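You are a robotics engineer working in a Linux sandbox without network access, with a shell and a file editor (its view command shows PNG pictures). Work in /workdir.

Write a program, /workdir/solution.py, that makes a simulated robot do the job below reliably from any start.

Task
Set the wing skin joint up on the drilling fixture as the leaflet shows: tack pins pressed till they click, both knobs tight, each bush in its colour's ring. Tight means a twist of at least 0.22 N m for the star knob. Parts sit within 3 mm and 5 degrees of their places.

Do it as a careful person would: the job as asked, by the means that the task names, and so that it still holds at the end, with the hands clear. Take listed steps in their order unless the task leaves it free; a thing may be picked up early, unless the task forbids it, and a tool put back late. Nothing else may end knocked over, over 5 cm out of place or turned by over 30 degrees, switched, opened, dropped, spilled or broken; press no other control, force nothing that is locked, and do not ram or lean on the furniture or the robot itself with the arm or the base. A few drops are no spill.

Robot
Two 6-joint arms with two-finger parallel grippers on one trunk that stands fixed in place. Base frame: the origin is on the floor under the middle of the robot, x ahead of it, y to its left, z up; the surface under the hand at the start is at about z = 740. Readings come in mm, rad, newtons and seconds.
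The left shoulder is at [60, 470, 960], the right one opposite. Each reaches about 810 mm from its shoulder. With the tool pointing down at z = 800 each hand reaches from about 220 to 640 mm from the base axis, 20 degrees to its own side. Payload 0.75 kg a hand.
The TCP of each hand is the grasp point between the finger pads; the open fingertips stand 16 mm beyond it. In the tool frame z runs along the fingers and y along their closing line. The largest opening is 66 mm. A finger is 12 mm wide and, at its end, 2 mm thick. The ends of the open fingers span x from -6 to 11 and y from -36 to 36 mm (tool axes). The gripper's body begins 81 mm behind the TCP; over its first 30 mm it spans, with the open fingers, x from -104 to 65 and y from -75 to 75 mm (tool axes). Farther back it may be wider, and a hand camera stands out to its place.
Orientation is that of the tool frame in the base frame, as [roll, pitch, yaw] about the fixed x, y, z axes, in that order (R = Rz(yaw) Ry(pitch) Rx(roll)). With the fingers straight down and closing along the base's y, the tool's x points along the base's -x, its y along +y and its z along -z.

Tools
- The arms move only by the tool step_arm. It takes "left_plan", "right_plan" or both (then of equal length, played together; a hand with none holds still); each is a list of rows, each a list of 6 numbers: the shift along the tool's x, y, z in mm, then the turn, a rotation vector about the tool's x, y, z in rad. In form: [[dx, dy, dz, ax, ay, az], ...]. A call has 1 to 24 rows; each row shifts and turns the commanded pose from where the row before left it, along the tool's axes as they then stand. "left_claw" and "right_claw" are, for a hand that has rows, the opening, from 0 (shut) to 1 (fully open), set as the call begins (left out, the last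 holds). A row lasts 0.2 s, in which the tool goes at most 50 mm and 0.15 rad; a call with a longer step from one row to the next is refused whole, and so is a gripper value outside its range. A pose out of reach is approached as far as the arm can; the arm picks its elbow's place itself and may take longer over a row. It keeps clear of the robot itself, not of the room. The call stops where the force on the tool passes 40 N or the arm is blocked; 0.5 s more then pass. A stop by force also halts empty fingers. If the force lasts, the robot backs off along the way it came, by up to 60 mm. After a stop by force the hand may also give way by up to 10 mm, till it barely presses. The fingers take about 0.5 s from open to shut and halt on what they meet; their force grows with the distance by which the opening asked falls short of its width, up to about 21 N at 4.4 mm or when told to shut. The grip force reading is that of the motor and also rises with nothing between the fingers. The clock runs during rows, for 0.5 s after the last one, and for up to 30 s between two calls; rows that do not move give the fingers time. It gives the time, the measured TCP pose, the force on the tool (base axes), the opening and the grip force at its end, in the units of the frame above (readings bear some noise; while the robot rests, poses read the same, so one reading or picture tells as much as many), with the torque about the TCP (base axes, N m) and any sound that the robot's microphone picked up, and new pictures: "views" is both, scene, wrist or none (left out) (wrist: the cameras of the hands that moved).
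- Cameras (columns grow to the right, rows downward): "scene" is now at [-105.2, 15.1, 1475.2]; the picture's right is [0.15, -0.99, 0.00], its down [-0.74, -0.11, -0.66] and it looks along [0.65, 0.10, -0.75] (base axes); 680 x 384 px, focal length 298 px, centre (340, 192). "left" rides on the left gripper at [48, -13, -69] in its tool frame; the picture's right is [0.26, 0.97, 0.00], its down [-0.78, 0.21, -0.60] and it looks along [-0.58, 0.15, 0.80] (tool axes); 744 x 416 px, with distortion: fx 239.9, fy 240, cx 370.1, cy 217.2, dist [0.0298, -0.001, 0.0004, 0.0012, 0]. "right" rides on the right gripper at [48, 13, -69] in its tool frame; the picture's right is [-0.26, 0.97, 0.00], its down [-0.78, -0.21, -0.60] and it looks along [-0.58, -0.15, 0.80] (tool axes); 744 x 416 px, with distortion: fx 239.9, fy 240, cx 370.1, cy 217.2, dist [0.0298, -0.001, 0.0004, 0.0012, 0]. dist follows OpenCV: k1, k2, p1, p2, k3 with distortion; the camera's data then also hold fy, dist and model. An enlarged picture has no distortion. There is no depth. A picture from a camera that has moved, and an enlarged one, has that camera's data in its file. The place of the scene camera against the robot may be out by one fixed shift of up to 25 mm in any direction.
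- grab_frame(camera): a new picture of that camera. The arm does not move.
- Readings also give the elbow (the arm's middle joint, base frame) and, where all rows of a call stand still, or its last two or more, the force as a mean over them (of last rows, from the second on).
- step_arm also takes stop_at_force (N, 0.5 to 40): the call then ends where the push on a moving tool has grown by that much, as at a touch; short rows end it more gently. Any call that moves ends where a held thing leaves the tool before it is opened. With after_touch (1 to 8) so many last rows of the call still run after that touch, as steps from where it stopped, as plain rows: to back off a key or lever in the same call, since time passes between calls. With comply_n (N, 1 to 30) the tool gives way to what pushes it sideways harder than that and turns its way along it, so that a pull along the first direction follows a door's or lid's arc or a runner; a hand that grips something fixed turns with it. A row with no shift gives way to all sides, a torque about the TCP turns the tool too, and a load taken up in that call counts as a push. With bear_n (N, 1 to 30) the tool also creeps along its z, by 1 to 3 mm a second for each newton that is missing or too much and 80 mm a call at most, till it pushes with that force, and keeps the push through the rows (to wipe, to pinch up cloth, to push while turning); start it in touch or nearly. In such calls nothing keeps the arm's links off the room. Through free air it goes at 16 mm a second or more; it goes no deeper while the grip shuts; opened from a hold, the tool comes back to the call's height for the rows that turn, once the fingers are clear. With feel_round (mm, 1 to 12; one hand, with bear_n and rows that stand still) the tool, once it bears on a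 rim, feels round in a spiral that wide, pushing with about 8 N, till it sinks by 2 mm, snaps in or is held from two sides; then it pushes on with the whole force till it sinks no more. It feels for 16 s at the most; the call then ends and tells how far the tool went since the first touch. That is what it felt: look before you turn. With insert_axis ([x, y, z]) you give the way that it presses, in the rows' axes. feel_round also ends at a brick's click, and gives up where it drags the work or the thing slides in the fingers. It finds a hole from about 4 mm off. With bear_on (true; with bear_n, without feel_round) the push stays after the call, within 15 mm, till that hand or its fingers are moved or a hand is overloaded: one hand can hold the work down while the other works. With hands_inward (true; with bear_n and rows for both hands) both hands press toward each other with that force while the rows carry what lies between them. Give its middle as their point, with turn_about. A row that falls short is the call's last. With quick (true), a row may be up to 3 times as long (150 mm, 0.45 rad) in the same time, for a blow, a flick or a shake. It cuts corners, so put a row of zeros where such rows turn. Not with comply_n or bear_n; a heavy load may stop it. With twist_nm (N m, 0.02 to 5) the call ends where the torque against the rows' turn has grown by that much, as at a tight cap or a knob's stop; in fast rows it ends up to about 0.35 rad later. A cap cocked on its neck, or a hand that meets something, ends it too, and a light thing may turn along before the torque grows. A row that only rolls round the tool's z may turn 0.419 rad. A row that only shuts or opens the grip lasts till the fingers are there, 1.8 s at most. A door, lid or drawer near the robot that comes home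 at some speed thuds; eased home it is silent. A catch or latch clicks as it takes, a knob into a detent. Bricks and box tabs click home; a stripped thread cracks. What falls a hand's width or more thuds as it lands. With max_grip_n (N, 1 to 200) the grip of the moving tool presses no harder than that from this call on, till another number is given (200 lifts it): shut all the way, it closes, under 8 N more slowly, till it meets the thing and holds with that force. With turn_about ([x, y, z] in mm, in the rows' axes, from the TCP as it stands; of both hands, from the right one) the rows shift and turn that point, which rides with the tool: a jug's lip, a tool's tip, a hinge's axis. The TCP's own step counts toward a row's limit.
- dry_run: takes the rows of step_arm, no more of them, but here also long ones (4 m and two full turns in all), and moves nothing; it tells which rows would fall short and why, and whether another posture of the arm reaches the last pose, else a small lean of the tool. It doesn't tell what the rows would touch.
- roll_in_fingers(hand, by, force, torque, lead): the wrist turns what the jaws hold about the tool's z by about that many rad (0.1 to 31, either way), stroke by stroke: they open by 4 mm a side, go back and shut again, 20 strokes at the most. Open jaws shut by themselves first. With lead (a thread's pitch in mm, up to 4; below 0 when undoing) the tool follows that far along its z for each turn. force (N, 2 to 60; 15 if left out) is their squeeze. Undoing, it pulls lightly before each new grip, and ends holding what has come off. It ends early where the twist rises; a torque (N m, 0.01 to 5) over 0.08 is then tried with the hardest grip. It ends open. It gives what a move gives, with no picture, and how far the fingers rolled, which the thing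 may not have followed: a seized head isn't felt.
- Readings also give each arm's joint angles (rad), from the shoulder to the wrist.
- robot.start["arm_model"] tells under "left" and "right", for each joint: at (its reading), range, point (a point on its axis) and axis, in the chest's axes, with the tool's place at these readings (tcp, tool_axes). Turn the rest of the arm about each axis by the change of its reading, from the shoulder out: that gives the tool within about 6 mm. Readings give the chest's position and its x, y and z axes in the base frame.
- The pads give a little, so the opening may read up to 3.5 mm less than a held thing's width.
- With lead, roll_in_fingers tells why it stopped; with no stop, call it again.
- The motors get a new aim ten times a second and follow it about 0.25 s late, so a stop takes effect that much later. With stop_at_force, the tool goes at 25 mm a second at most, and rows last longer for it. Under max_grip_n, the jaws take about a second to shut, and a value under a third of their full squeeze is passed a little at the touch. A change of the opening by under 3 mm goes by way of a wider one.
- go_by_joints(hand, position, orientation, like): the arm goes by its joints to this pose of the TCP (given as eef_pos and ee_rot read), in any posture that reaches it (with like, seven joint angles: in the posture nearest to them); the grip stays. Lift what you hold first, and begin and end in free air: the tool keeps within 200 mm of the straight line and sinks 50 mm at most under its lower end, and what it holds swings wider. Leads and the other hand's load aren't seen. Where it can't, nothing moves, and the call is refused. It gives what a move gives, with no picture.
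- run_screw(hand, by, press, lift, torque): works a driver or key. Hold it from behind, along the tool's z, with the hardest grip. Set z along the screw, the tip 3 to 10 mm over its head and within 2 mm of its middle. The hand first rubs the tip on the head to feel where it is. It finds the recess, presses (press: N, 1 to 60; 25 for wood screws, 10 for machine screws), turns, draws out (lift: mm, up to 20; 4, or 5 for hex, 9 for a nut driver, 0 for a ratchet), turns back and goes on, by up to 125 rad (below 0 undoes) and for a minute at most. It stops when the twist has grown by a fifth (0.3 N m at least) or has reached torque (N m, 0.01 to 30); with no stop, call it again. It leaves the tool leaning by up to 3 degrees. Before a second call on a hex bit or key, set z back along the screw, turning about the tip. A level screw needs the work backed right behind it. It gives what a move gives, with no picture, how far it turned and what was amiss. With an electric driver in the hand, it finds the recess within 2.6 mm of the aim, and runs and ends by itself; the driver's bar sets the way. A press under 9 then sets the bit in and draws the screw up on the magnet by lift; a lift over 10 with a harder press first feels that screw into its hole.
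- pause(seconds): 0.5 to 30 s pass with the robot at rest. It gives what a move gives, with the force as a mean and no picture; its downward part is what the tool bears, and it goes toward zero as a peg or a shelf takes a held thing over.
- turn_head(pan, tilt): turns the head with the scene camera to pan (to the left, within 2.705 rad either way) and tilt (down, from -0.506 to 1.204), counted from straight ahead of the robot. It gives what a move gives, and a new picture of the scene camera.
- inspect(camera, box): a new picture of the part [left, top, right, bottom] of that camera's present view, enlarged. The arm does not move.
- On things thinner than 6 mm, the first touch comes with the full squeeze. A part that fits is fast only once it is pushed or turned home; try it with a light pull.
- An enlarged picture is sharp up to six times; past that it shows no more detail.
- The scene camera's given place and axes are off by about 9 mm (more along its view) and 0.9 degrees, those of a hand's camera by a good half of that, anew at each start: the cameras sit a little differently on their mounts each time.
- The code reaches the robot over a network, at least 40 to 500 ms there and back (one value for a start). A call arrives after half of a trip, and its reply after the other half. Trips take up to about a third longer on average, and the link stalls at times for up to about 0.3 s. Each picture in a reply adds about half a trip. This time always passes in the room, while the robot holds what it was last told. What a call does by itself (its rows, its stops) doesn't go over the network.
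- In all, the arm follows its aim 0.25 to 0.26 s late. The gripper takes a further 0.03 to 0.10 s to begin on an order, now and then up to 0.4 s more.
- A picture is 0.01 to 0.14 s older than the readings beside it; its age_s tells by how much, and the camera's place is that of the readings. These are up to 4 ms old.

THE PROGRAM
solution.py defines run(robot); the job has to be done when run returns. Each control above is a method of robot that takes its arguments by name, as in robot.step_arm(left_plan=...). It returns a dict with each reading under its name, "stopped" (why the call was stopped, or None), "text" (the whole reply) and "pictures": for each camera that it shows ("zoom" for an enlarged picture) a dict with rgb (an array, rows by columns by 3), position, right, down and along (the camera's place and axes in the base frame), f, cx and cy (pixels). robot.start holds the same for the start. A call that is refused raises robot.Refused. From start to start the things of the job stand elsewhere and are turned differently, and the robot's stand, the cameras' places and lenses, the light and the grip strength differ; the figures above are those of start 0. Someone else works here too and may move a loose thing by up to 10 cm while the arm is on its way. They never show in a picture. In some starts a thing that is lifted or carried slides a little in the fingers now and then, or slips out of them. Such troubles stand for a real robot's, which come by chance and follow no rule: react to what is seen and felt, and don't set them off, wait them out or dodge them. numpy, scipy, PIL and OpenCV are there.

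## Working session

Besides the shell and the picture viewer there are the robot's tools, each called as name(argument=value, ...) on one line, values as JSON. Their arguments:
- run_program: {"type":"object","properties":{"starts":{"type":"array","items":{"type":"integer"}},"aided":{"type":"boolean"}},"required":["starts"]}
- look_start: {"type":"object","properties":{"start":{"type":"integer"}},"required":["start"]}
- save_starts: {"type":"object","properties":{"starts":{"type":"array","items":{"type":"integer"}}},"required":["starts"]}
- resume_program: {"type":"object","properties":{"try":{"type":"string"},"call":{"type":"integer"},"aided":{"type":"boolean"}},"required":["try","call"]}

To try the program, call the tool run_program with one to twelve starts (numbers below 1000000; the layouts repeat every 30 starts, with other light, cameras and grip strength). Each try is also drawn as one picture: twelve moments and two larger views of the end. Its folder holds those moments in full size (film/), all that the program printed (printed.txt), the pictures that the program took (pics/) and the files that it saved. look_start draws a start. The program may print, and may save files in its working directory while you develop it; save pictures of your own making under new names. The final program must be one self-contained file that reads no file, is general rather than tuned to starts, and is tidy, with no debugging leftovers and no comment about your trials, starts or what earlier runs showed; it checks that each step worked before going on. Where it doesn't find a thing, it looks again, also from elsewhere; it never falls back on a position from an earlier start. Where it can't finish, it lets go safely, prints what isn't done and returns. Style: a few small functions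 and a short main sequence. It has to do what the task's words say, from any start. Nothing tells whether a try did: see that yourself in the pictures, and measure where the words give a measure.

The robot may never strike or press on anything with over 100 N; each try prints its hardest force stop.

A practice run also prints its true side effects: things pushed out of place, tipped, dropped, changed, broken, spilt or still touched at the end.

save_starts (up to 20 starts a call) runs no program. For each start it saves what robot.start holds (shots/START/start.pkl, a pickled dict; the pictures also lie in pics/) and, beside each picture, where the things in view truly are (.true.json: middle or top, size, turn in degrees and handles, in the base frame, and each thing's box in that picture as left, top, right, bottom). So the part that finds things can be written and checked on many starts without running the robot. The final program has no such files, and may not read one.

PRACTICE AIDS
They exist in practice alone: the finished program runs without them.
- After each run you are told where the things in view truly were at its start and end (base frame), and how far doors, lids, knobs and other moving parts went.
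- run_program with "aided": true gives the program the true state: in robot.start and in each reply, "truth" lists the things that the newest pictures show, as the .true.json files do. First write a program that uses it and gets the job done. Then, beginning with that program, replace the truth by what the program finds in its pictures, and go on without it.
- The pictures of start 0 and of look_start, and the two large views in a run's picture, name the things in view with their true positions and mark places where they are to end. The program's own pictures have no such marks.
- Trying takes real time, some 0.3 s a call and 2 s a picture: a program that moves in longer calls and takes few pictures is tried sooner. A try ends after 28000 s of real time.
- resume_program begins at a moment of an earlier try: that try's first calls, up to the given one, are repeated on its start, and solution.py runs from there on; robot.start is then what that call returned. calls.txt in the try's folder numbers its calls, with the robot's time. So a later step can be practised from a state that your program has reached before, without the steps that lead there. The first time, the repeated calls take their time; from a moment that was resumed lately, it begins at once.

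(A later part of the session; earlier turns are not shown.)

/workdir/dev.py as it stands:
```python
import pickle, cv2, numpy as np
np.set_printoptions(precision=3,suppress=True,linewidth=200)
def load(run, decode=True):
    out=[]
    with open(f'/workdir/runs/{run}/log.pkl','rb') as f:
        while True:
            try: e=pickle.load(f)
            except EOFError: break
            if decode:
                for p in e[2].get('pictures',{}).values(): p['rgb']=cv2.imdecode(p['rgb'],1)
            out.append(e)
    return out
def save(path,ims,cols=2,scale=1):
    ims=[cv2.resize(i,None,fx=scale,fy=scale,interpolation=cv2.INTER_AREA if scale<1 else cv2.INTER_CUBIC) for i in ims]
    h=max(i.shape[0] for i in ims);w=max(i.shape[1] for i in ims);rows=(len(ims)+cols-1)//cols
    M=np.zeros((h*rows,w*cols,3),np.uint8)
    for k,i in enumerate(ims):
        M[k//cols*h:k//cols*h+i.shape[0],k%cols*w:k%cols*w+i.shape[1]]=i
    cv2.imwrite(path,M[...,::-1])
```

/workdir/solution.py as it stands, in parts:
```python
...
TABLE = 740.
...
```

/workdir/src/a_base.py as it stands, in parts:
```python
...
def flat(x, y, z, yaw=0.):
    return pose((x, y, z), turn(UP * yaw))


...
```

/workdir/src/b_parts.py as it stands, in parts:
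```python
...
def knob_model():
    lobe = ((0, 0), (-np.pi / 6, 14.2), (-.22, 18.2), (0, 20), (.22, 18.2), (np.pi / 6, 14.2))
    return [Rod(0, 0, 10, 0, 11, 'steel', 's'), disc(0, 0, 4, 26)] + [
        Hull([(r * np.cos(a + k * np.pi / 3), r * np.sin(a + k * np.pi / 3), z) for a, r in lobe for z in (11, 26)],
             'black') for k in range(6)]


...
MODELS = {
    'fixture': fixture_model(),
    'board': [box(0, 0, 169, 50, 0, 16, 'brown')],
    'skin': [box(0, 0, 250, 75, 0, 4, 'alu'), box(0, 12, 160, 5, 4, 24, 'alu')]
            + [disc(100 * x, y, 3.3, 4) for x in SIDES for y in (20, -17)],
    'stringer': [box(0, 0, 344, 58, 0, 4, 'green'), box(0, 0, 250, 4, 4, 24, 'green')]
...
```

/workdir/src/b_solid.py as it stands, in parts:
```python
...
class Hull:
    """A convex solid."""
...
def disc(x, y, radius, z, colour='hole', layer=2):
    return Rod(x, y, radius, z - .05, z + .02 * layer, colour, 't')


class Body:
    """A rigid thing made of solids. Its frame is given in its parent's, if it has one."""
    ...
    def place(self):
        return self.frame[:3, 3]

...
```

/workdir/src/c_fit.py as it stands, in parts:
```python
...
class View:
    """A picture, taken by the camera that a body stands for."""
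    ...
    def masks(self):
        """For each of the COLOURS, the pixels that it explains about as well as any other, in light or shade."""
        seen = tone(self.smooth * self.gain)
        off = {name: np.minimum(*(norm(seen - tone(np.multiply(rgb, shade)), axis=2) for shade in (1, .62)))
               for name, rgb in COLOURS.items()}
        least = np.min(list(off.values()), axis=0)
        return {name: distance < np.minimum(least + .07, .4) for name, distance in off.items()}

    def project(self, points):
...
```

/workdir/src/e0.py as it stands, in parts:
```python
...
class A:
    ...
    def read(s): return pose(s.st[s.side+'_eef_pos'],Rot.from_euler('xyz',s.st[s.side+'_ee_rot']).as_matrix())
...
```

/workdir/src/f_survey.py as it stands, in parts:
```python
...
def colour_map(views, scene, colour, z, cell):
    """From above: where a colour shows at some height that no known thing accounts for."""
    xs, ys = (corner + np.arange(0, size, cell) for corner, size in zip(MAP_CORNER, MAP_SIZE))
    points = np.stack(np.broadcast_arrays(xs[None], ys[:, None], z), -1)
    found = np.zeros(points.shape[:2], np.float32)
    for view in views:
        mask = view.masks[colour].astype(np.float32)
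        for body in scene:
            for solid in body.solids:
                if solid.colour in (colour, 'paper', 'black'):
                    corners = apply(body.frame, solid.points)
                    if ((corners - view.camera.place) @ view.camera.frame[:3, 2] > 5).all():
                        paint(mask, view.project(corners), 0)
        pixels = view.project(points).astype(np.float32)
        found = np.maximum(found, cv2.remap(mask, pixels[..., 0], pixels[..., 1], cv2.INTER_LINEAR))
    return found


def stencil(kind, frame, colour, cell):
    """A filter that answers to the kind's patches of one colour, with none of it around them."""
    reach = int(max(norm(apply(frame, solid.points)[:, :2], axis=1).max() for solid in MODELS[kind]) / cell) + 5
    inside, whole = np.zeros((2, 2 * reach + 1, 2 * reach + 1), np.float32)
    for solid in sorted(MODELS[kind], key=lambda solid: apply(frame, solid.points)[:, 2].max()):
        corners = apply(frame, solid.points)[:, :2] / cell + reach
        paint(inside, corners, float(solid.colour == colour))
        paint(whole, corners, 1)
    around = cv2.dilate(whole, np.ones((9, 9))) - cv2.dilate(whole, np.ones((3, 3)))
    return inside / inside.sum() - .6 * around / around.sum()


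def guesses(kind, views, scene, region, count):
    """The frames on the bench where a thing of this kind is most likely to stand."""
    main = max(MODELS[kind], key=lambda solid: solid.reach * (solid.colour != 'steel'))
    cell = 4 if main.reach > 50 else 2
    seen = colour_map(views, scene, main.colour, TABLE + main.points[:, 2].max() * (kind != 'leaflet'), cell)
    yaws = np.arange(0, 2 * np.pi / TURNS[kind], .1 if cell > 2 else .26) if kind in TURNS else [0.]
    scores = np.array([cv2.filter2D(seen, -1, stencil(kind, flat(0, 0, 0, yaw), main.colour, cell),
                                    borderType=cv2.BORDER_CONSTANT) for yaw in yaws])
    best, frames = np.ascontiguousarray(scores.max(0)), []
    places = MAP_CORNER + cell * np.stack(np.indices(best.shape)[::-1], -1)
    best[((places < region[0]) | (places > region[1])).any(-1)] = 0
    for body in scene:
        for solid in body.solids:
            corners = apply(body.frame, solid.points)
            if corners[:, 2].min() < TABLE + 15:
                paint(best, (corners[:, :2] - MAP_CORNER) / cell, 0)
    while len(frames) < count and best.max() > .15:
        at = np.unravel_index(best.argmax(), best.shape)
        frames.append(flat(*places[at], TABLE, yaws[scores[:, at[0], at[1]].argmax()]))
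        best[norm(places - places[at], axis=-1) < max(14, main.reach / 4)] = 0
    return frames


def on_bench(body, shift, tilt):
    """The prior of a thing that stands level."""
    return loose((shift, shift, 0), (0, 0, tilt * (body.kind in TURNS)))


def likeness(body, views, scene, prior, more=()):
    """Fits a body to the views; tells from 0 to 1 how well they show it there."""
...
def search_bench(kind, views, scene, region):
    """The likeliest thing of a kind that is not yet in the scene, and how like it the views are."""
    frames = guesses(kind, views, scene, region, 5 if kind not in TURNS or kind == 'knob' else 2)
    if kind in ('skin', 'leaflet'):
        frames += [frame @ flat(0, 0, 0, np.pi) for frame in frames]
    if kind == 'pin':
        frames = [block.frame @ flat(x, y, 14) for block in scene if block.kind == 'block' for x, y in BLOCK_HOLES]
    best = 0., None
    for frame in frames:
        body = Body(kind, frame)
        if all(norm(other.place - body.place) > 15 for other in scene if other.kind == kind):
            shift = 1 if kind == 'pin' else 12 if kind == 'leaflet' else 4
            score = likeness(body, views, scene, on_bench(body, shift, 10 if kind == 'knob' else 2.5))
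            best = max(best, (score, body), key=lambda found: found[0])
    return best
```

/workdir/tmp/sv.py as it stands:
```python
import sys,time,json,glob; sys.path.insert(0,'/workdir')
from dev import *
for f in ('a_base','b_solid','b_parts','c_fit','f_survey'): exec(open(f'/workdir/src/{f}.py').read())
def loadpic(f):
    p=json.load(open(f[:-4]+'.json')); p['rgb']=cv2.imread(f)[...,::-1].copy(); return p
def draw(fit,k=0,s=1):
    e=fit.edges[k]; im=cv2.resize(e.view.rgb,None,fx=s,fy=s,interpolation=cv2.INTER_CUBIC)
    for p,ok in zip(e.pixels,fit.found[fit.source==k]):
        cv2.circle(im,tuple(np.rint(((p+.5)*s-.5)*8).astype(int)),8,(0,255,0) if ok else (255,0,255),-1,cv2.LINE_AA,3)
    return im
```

View /workdir/tmp/a.png

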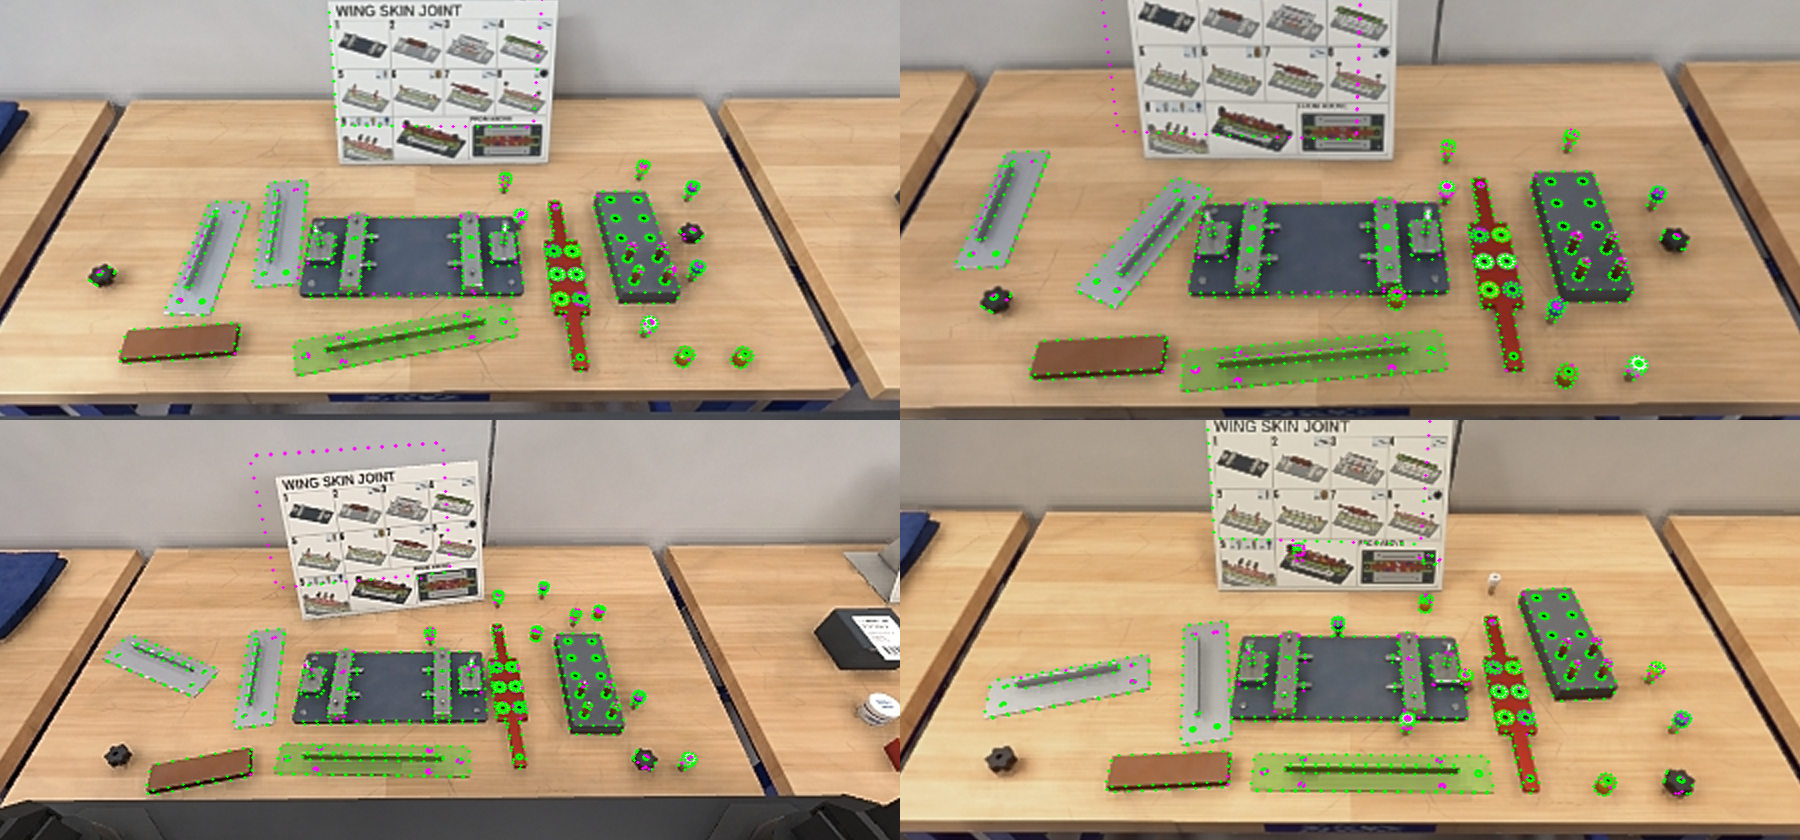

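```bash
cd /workdir; export OMP_NUM_THREADS=1 OPENBLAS_NUM_THREADS=1; python - <<'E'
s=open('src/c_fit.py').read()
s=s.replace("""        return {name: distance < np.minimum(least + .07, .4) for name, distance in off.items()}
""","""        masks = {name: distance < np.minimum(least + .07, .4) for name, distance in off.items()}
        return {**masks, 'print': ~masks['wood']}
""")
open('src/c_fit.py','w').write(s)
s=open('src/f_survey.py').read()
s=s.replace("""    main = max(MODELS[kind], key=lambda solid: solid.reach * (solid.colour != 'steel'))
    cell = 4 if main.reach > 50 else 2
    seen = colour_map(views, scene, main.colour, TABLE + main.points[:, 2].max() * (kind != 'leaflet'), cell)
""","""    shape = [box(0, 20, 426, 40, -1, 0, 'print')] if kind == 'leaflet' else MODELS[kind]
    main = shape[0]
    cell = 4 if main.reach > 50 else 2
    seen = colour_map(views, scene, main.colour, TABLE + main.points[:, 2].max(), cell)
""")
s=s.replace("stencil(kind, flat(0, 0, 0, yaw), main.colour, cell)","stencil(shape, flat(0, 0, 0, yaw), cell)")
s=s.replace('''def stencil(kind, frame, colour, cell):
    """A filter that answers to the kind's patches of one colour, with none of it around them."""''','''def stencil(shape, frame, cell):
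    """A filter that answers to the colour of the shape's first solid, with none of it around."""''')
s=s.replace("for solid in MODELS[kind]) / cell","for solid in shape) / cell").replace("sorted(MODELS[kind], key","sorted(shape, key").replace("float(solid.colour == colour))","float(solid.colour == shape[0].colour))")
s=s.replace("if solid.colour in (colour, 'paper', 'black'):","if solid.colour in (colour, 'paper', 'black') or colour == 'print':")
s=s.replace("if kind in ('skin', 'leaflet'):","if kind == 'skin':")
s=s.replace("""    scores = np.array(""","""    if kind == 'leaflet':
        yaws = -np.pi / 2 + np.arange(-.5, .5, .03)
    scores = np.array(""")
open('src/f_survey.py','w').write(s)
s=open('src/b_parts.py').read()
s=s.replace("""    return [Rod(0, 0, 10, 0, 11, 'steel', 's'), disc(0, 0, 4, 26)] + [
        Hull([(r * np.cos(a + k * np.pi / 3), r * np.sin(a + k * np.pi / 3), z) for a, r in lobe for z in (11, 26)],
             'black') for k in range(6)]""","""    return [Hull([(r * np.cos(a + k * np.pi / 3), r * np.sin(a + k * np.pi / 3), z) for a, r in lobe for z in (11, 26)],
                 'black') for k in range(6)] + [Rod(0, 0, 10, 0, 11, 'steel', 's'), disc(0, 0, 4, 26)]""")
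open('src/b_parts.py','w').write(s)
E
(python tmp/sv1.py 1 2 3 4 5 > tmp/o1.txt 2>&1 &) ; python tmp/sv1.py 6 7 8 9 10 | grep fix; sleep 12; grep fix tmp/o1.txt
```

```text
6 19 fix 0.54 jig 0.85 str 0.98 boa 0.96 ski 0.97 ski 0.97 (0.33) blo 0.87 lea 0.69 pin 0.64 pin 0.62 pin 0.59 pin 0.54 kno 0.73 kno 0.63 (0.07) spa 0.81 spa 0.64 (0.17) blu 0.76 blu 0.74 (0.00) yel 0.71 yel 0.65 (0.10) whi 0.85 whi 0.69 (0.01)
7 19 fix 0.62 jig 0.86 str 0.97 boa 0.99 ski 0.97 ski 0.94 (0.38) blo 0.89 lea 0.73 pin 0.63 pin 0.61 pin 0.60 pin 0.57 kno 0.70 kno 0.12 (0.14) spa 0.88 spa 0.82 (0.16) blu 0.78 blu 0.68 (0.06) yel 0.77 yel 0.71 (0.17) whi 0.76 whi 0.12 (0.01)
8 22 fix 0.45 jig 0.84 str 0.98 boa 0.98 ski 0.96 ski 0.94 (0.34) blo 0.89 lea 0.76 pin 0.68 pin 0.64 pin 0.56 pin 0.47 kno 0.74 kno 0.09 (0.04) spa 0.79 spa 0.76 (0.20) blu 0.85 blu 0.66 (0.03) yel 0.76 yel 0.72 (0.13) whi 0.88 whi 0.64 (0.01)
9 21 fix 0.73 jig 0.85 str 0.97 boa 0.99 ski 0.95 ski 0.95 (0.27) blo 0.85 lea 0.67 pin 0.63 pin 0.60 pin 0.50 pin 0.48 kno 0.69 kno 0.67 (0.07) spa 0.79 spa 0.74 (0.17) blu 0.75 blu 0.61 (0.00) yel 0.78 yel 0.63 (0.12) whi 0.83 whi 0.16 (0.02)
10 21 fix 0.70 jig 0.83 str 0.96 boa 0.96 ski 0.97 ski 0.95 (0.36) blo 0.88 lea 0.73 pin 0.55 pin 0.54 pin 0.52 pin 0.49 kno 0.70 kno 0.09 (0.05) spa 0.81 spa 0.69 (0.30) blu 0.82 blu 0.68 (0.00) yel 0.66 yel 0.55 (0.12) whi 0.76 whi 0.65 (0.01)
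1 22 fix 0.47 jig 0.83 str 0.97 boa 0.97 ski 0.97 ski 0.93 (0.45) blo 0.90 lea 0.77 pin 0.58 pin 0.58 pin 0.57 pin 0.54 kno 0.67 kno 0.61 (0.01) spa 0.76 spa 0.78 (0.18) blu 0.77 blu 0.66 (0.05) yel 0.66 yel 0.65 (0.11) whi 0.85 whi 0.68 (0.02)
2 20 fix 0.74 jig 0.84 str 0.97 boa 0.97 ski 0.91 ski 0.91 (0.34) blo 0.86 lea 0.71 pin 0.59 pin 0.58 pin 0.56 pin 0.54 kno 0.67 kno 0.65 (0.04) spa 0.78 spa 0.64 (0.42) blu 0.80 blu 0.62 (0.02) yel 0.74 yel 0.65 (0.12) whi 0.59 whi 0.12 (0.02)
3 22 fix 0.58 jig 0.85 str 0.96 boa 0.97 ski 0.95 ski 0.94 (0.38) blo 0.90 lea 0.72 pin 0.55 pin 0.54 pin 0.52 pin 0.45 kno 0.68 kno 0.64 (0.02) spa 0.81 spa 0.80 (0.18) blu 0.81 blu 0.77 (0.04) yel 0.65 yel 0.65 (0.08) whi 0.89 whi 0.83 (0.01)
4 22 fix 0.43 jig 0.86 str 0.96 boa 0.97 ski 0.97 ski 0.97 (0.40) blo 0.90 lea 0.71 pin 0.64 pin 0.64 pin 0.58 pin 0.54 kno 0.70 kno 0.09 (0.04) spa 0.82 spa 0.73 (0.24) blu 0.83 blu 0.72 (0.02) yel 0.81 yel 0.66 (0.07) whi 0.82 whi 0.10 (0.01)
5 22 fix 0.71 jig 0.85 str 0.98 boa 0.97 ski 0.95 ski 0.93 (0.40) blo 0.89 lea 0.65 pin 0.62 pin 0.57 pin 0.56 pin 0.50 kno 0.70 kno 0.65 (0.04) spa 0.81 spa 0.77 (0.22) blu 0.81 blu 0.66 (0.06) yel 0.82 yel 0.81 (0.12) whi 0.79 whi 0.66 (0.01)
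```

```bash
cd /workdir; export OMP_NUM_THREADS=1 OPENBLAS_NUM_THREADS=1; cat > tmp/sv2.py <<'E'
exec(open('/workdir/tmp/sv.py').read())
SF=pickle.load(open('/workdir/tmp/scenefits.pkl','rb')); ims=[]
for s,kind in ((7,'knob'),(7,'white'),(4,'white'),(2,'spacer')):
    P=[loadpic(f) for f in SF[s][0]]; cam=Body('cam',SF[s][1]); V=[View(p,cam) for p in P]
    scene=[Body(k,f) for k,f in pickle.load(open(f'/workdir/tmp/layout{s}.pkl','rb')) if k!=kind]
    ims.append(np.dstack([(colour_map(V,scene,MODELS[kind][0].colour,770,2)*255).astype(np.uint8)]*3))
    for fr in guesses(kind,V,scene,np.array([[220,scene[0].place[1]-630],[860,scene[0].place[1]+630]]),5):
        b=Body(kind,fr); print(s,kind,fr[:2,3],round(likeness(b,V,scene,on_bench(b,4,10)),2)); cv2.circle(ims[-1],tuple(((fr[:2,3]-MAP_CORNER)/2).astype(int)),12,(255,0,0))
save('/workdir/tmp/a.png',ims,4,.8)
E
python tmp/sv2.py
```

```text
7 knob [ 390. -452.] 0.71
7 knob [ 372. -310.] 0.02
7 knob [410. 124.] 0.03
7 knob [ 710. -590.] 0.07
7 knob [ 840. -590.] 0.05
7 white [ 614. -106.] 0.76
7 white [ 660. -256.] 0.12
7 white [572. 250.] 0.01
7 white [356. 246.] 0.01
7 white [356. 294.] 0.01
4 white [ 384. -296.] 0.82
4 white [370. 486.] 0.0
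4 white [560. 486.] 0.0
4 white [444. 384.] 0.01
4 white [532. 486.] 0.0
2 spacer [ 348. -598.] 0.16
2 spacer [ 296. -376.] 0.19
2 spacer [ 358. -612.] 0.64
2 spacer [ 306. -386.] 0.78
2 spacer [ 610. -148.] 0.01
```

View /workdir/tmp/a.png

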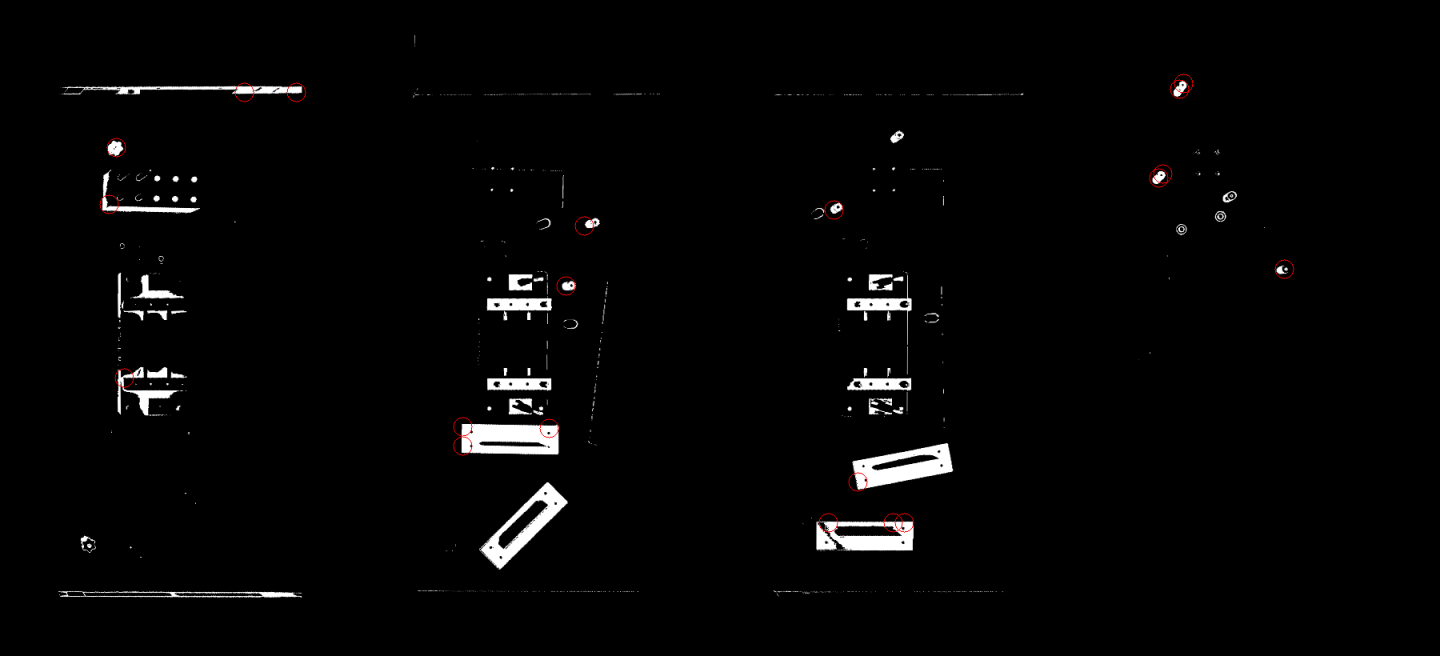

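```bash
cd /workdir && ls -la . src tmp runs | head -120 && cat src/a_base.py src/b_solid.py
```

```text
.:
total 52
drwxr-xr-x  9 agent agent 4096 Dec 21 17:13 .
drwxr-xr-x 22 root  root  4096 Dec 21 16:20 ..
-rw-r--r--  1 agent agent  867 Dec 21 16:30 dev.py
-rw-r--r--  1 agent agent  690 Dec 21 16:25 mont.py
drwxr-xr-x  2 agent agent 4096 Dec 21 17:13 old
drwxr-xr-x  2 agent agent 4096 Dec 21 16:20 pics
drwxr-xr-x 22 agent agent 4096 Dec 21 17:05 runs
drwxr-xr-x 22 agent agent 4096 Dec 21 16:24 shots
-rw-r--r--  1 agent agent 7361 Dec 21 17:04 solution.py
drwxr-xr-x  2 agent agent 4096 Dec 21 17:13 src
drwxr-xr-x  3 agent agent 4096 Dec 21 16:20 start0
drwxr-xr-x  2 agent agent 4096 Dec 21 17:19 tmp

runs:
total 88
drwxr-xr-x 22 agent agent 4096 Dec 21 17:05 .
drwxr-xr-x  9 agent agent 4096 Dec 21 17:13 ..
drwxr-xr-x  3 agent agent 4096 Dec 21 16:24 002_start1
drwxr-xr-x  4 agent agent 4096 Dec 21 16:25 003_start0
drwxr-xr-x  4 agent agent 4096 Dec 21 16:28 004_start1
drwxr-xr-x  4 agent agent 4096 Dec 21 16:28 004_start10
drwxr-xr-x  4 agent agent 4096 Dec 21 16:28 004_start2
drwxr-xr-x  4 agent agent 4096 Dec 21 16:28 004_start3
drwxr-xr-x  4 agent agent 4096 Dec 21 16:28 004_start4
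drwxr-xr-x  4 agent agent 4096 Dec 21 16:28 004_start5
drwxr-xr-x  4 agent agent 4096 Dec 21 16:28 004_start6
drwxr-xr-x  4 agent agent 4096 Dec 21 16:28 004_start7
drwxr-xr-x  4 agent agent 4096 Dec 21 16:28 004_start8
drwxr-xr-x  4 agent agent 4096 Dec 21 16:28 004_start9
drwxr-xr-x  4 agent agent 4096 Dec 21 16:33 005_start0
drwxr-xr-x  4 agent agent 4096 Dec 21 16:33 005_start1
drwxr-xr-x  4 agent agent 4096 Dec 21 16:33 005_start3
drwxr-xr-x  4 agent agent 4096 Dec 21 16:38 006_start0
drwxr-xr-x  4 agent agent 4096 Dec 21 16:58 007_start1
drwxr-xr-x  4 agent agent 4096 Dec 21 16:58 007_start2
drwxr-xr-x  4 agent agent 4096 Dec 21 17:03 008_start1
drwxr-xr-x  4 agent agent 4096 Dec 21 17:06 009_start1

src:
total 68
drwxr-xr-x 2 agent agent  4096 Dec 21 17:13 .
drwxr-xr-x 9 agent agent  4096 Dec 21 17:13 ..
-rw-r--r-- 1 agent agent  1710 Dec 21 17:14 a_base.py
-rw-r--r-- 1 agent agent  3265 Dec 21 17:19 b_parts.py
-rw-r--r-- 1 agent agent  5153 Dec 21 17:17 b_solid.py
-rw-r--r-- 1 agent agent 12081 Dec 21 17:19 c_fit.py
-rw-r--r-- 1 agent agent  2022 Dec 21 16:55 d_kin.py
-rw-r--r-- 1 agent agent  1340 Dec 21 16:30 e0.py
-rw-r--r-- 1 agent agent  1504 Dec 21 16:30 e1.py
-rw-r--r-- 1 agent agent  1918 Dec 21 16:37 e2.py
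-rw-r--r-- 1 agent agent  1455 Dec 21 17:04 e3.py
-rw-r--r-- 1 agent agent  6406 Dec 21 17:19 f_survey.py
-rw-r--r-- 1 agent agent   851 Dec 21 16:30 log.py

tmp:
total 16768
drwxr-xr-x 2 agent agent    4096 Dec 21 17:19 .
drwxr-xr-x 9 agent agent    4096 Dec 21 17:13 ..
-rw-r--r-- 1 agent agent    1869 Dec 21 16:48 G.pkl
-rw-r--r-- 1 agent agent   71270 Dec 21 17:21 a.png
-rw-r--r-- 1 agent agent 2758095 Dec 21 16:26 b.png
-rw-r--r-- 1 agent agent    3035 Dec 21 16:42 ba.py
-rw-r--r-- 1 agent agent 2549528 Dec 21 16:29 c.png
-rw-r--r-- 1 agent agent    1438 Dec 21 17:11 col.py
-rw-r--r-- 1 agent agent    2921 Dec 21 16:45 dims.py
-rw-r--r-- 1 agent agent     567 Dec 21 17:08 ff.py
-rw-r--r-- 1 agent agent    1969 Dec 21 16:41 fing.py
-rw-r--r-- 1 agent agent    4853 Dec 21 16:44 geo.py
-rw-r--r-- 1 agent agent 6515666 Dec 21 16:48 ims.pkl
-rw-r--r-- 1 agent agent    2223 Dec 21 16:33 k1.py
-rw-r--r-- 1 agent agent    1153 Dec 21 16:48 ke.py
-rw-r--r-- 1 agent agent    1783 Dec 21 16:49 ke2.py
-rw-r--r-- 1 agent agent    3310 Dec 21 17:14 layout0.pkl
-rw-r--r-- 1 agent agent    3810 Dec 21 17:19 layout1.pkl
-rw-r--r-- 1 agent agent    3810 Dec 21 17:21 layout10.pkl
-rw-r--r-- 1 agent agent    3810 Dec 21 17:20 layout2.pkl
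-rw-r--r-- 1 agent agent    3810 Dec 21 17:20 layout3.pkl
-rw-r--r-- 1 agent agent    3810 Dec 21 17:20 layout4.pkl
-rw-r--r-- 1 agent agent    3810 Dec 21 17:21 layout5.pkl
-rw-r--r-- 1 agent agent    3810 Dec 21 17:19 layout6.pkl
-rw-r--r-- 1 agent agent    3810 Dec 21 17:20 layout7.pkl
-rw-r--r-- 1 agent agent    3810 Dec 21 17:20 layout8.pkl
-rw-r--r-- 1 agent agent    3810 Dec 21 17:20 layout9.pkl
-rw-r--r-- 1 agent agent     565 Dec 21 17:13 leaf.py
-rw-r--r-- 1 agent agent    1873 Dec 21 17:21 o1.txt
-rw-r--r-- 1 agent agent    1057 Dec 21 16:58 p3.py
-rw-r--r-- 1 agent agent     683 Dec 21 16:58 p4.py
-rw-r--r-- 1 agent agent    1119 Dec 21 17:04 p5.py
-rw-r--r-- 1 agent agent    5196 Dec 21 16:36 scenefits.pkl
-rw-r--r-- 1 agent agent     585 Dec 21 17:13 sv.py
-rw-r--r-- 1 agent agent  488724 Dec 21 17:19 sv1.png
-rw-r--r-- 1 agent agent    1526 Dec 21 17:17 sv1.py
-rw-r--r-- 1 agent agent  487296 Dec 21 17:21 sv10.png
-rw-r--r-- 1 agent agent  491311 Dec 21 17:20 sv2.png
-rw-r--r-- 1 agent agent     777 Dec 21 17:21 sv2.py
-rw-r--r-- 1 agent agent  474698 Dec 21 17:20 sv3.png
-rw-r--r-- 1 agent agent  502919 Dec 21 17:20 sv4.png
-rw-r--r-- 1 agent agent  513541 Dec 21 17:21 sv5.png
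-rw-r--r-- 1 agent agent  482094 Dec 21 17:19 sv6.png
-rw-r--r-- 1 agent agent  516966 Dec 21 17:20 sv7.png
-rw-r--r-- 1 agent agent  490652 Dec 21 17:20 sv8.png
-rw-r--r-- 1 agent agent  464465 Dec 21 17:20 sv9.png
-rw-r--r-- 1 agent agent    1748 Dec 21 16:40 t.py
-rw-r--r-- 1 agent agent  191867 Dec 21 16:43 wr.pkl
-rw-r--r-- 1 agent agent    2209 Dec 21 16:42 wr.py
"""Sets the wing skin joint up on the drilling fixture.

Every part has a solid model whose edges are fitted to the pictures. The fits tell where the
parts lie, how they sit in the fingers and where the hands truly are. Units: mm, rad, N.
"""
import functools
import itertools

import cv2
import numpy as np
from scipy.ndimage import gaussian_filter1d, maximum_filter1d
from scipy.spatial import ConvexHull
from scipy.spatial.transform import Rotation

cv2.setNumThreads(1)
norm, inv = np.linalg.norm, np.linalg.inv
UP = np.array([0., 0., 1.])
TABLE = 740.


class Trouble(Exception):
    """A step did not work."""


# ---------------------------------------------------------------- poses

def turn(vector):
    return cv2.Rodrigues(np.array(vector, float))[0]


def turn_of(matrix):
    return Rotation.from_matrix(matrix).as_rotvec()


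def pose(place=(0, 0, 0), axes=np.eye(3)):
    out = np.eye(4)
    out[:3, :3], out[:3, 3] = axes, place
    return out


def flat(x, y, z, yaw=0.):
    return pose((x, y, z), turn(UP * yaw))


def apply(frame, points):
    return np.asarray(points) @ frame[:3, :3].T + frame[:3, 3]


def shifted(frame, by):
    return pose(frame[:3, 3] + by, frame[:3, :3])


def nudged(frame, twist):
    """The frame shifted and turned about its own origin, along the base's axes."""
    return pose(frame[:3, 3] + twist[:3], turn(twist[3:]) @ frame[:3, :3])


def gap(start, end):
    """The twist that nudges one frame onto another."""
    return np.r_[end[:3, 3] - start[:3, 3], turn_of(end[:3, :3] @ start[:3, :3].T)]


def yaw_of(frame):
    return np.arctan2(frame[1, 0], frame[0, 0])


def unit(vectors):
    return vectors / (norm(vectors, axis=-1, keepdims=True) + 1e-12)


# ---------------------------------------------------------------- solid models

COLOURS = dict(wood=(215, 170, 125), plate=(76, 83, 96), steel=(144, 141, 137), alu=(168, 166, 168),
               green=(144, 167, 86), red=(157, 46, 33), brown=(145, 94, 66), blue=(71, 100, 192),
               yellow=(250, 212, 59), white=(255, 253, 250), brass=(165, 120, 36), copper=(165, 75, 28),
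               black=(50, 50, 52), grey=(100, 102, 106), hole=(50, 35, 28), paper=(215, 212, 198))


class Hull:
    """A convex solid."""

    def __init__(self, points, colour, edges=True):
        self.points = np.array(points, float)
        self.colour, self.has_edges = colour, edges
        hull = ConvexHull(self.points)
        self.planes = np.unique(hull.equations.round(6), axis=0)
        self.middle = self.points.mean(0)
        self.reach = norm(self.points - self.middle, axis=1).max()
        self.lines = [self.points[list(set(hull.simplices[i]) & set(hull.simplices[j]))]
                      for i in range(len(hull.simplices)) for j in hull.neighbors[i]
                      if i < j and hull.equations[i, :3] @ hull.equations[j, :3] < .9]

    def edges(self, eye, step):
        return [along_line(a, b, step) for a, b in self.lines]

    def hit(self, eye, rays):
        """Distance along each ray to the surface, and the normal's upward part there."""
        slope = rays @ self.planes[:, :3].T + 1e-12
        far = -(self.planes[:, :3] @ eye + self.planes[:, 3]) / slope
        entry = np.where(slope < 0, far, -np.inf)
        near = entry.max(1)
        inside = (near <= np.where(slope > 0, far, np.inf).min(1)) & (near > 0)
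        return np.where(inside, near, np.inf), self.planes[entry.argmax(1), :3]


class Rod:
    """An upright cylinder; with no height it is a painted ring or a hole's mouth."""

    def __init__(self, x, y, radius, low, high, colour, edges='tsb'):
        self.xy, self.radius, self.low, self.high = np.array([x, y], float), radius, low, high
        self.colour, self.has_edges = colour, edges
        self.middle = np.r_[x, y, (low + high) / 2]
        self.reach = np.hypot(radius, (high - low) / 2)
        self.points = np.array([(x + radius * np.cos(a), y + radius * np.sin(a), z)
                                for a in np.arange(16) * np.pi / 8 for z in (low, high)])

    def edges(self, eye, step):
        angle = np.linspace(0, 2 * np.pi, int(np.clip(8 * self.radius / step, 10, 60)), endpoint=False)
        out = np.c_[np.cos(angle), np.sin(angle), 0 * angle]
        found = [(np.r_[self.xy, z] + self.radius * out, np.cross(UP, out))
                 for z, key in ((self.high, 't'), (self.low, 'b')) if key in self.has_edges]
        dx, dy = eye[:2] - self.xy
        if 's' in self.has_edges and np.hypot(dx, dy) > 1.2 * self.radius:
            for side in (-1, 1):
                a = np.arctan2(dy, dx) + side * np.arccos(self.radius / np.hypot(dx, dy))
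                xy = self.xy + self.radius * np.array([np.cos(a), np.sin(a)])
                found.append(along_line(np.r_[xy, self.low], np.r_[xy, self.high], step * .7))
        return found

    def hit(self, eye, rays):
        off = eye[:2] - self.xy
        a, b = (rays[:, :2] ** 2).sum(1) + 1e-12, rays[:, :2] @ off
        square = b * b - a * (off @ off - self.radius ** 2)
        root = np.sqrt(np.abs(square))
        caps = np.sort((np.array([self.low, self.high]) - eye[2]) / (rays[:, 2:] + 1e-12), axis=1)
        wall = (-b - root) / a
        near = np.maximum(wall, caps[:, 0])
        inside = (square > 0) & (near <= np.minimum((root - b) / a, caps[:, 1])) & (near > 0)
        radial = np.c_[(off + rays[:, :2] * wall[:, None]) / self.radius, 0 * a]
        return np.where(inside, near, np.inf), np.where((wall > caps[:, 0])[:, None], radial, -np.sign(rays[:, 2:]) * UP)


def along_line(a, b, step):
    count = int(norm(b - a) / step + .4)
    share = (np.arange(count)[:, None] + .5) / max(count, 1)
    return a + share * (b - a), np.tile(unit(b - a), (count, 1))


def box(x, y, length, width, low, high, colour, edges=True):
    corners = itertools.product((x - length / 2, x + length / 2), (y - width / 2, y + width / 2), (low, high))
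    return Hull(list(corners), colour, edges)


def disc(x, y, radius, z, colour='hole', layer=2):
    return Rod(x, y, radius, z - .05, z + .02 * layer, colour, 't')


class Body:
    """A rigid thing made of solids. Its frame is given in its parent's, if it has one."""

    def __init__(self, kind, frame=np.eye(4), parent=None):
        self.kind, self.solids, self.local, self.parent = kind, MODELS.get(kind, []), frame, parent

    @property
    def frame(self):
        return self.parent.frame @ self.local if self.parent else self.local

    @frame.setter
    def frame(self, value):
        self.local = inv(self.parent.frame) @ value if self.parent else value

    @property
    def place(self):
        return self.frame[:3, 3]

    def attach(self, parent):
        frame, self.parent = self.frame, parent
        self.frame = frame

    def rides_on(self, other):
        return self is other or bool(self.parent and self.parent.rides_on(other))
```

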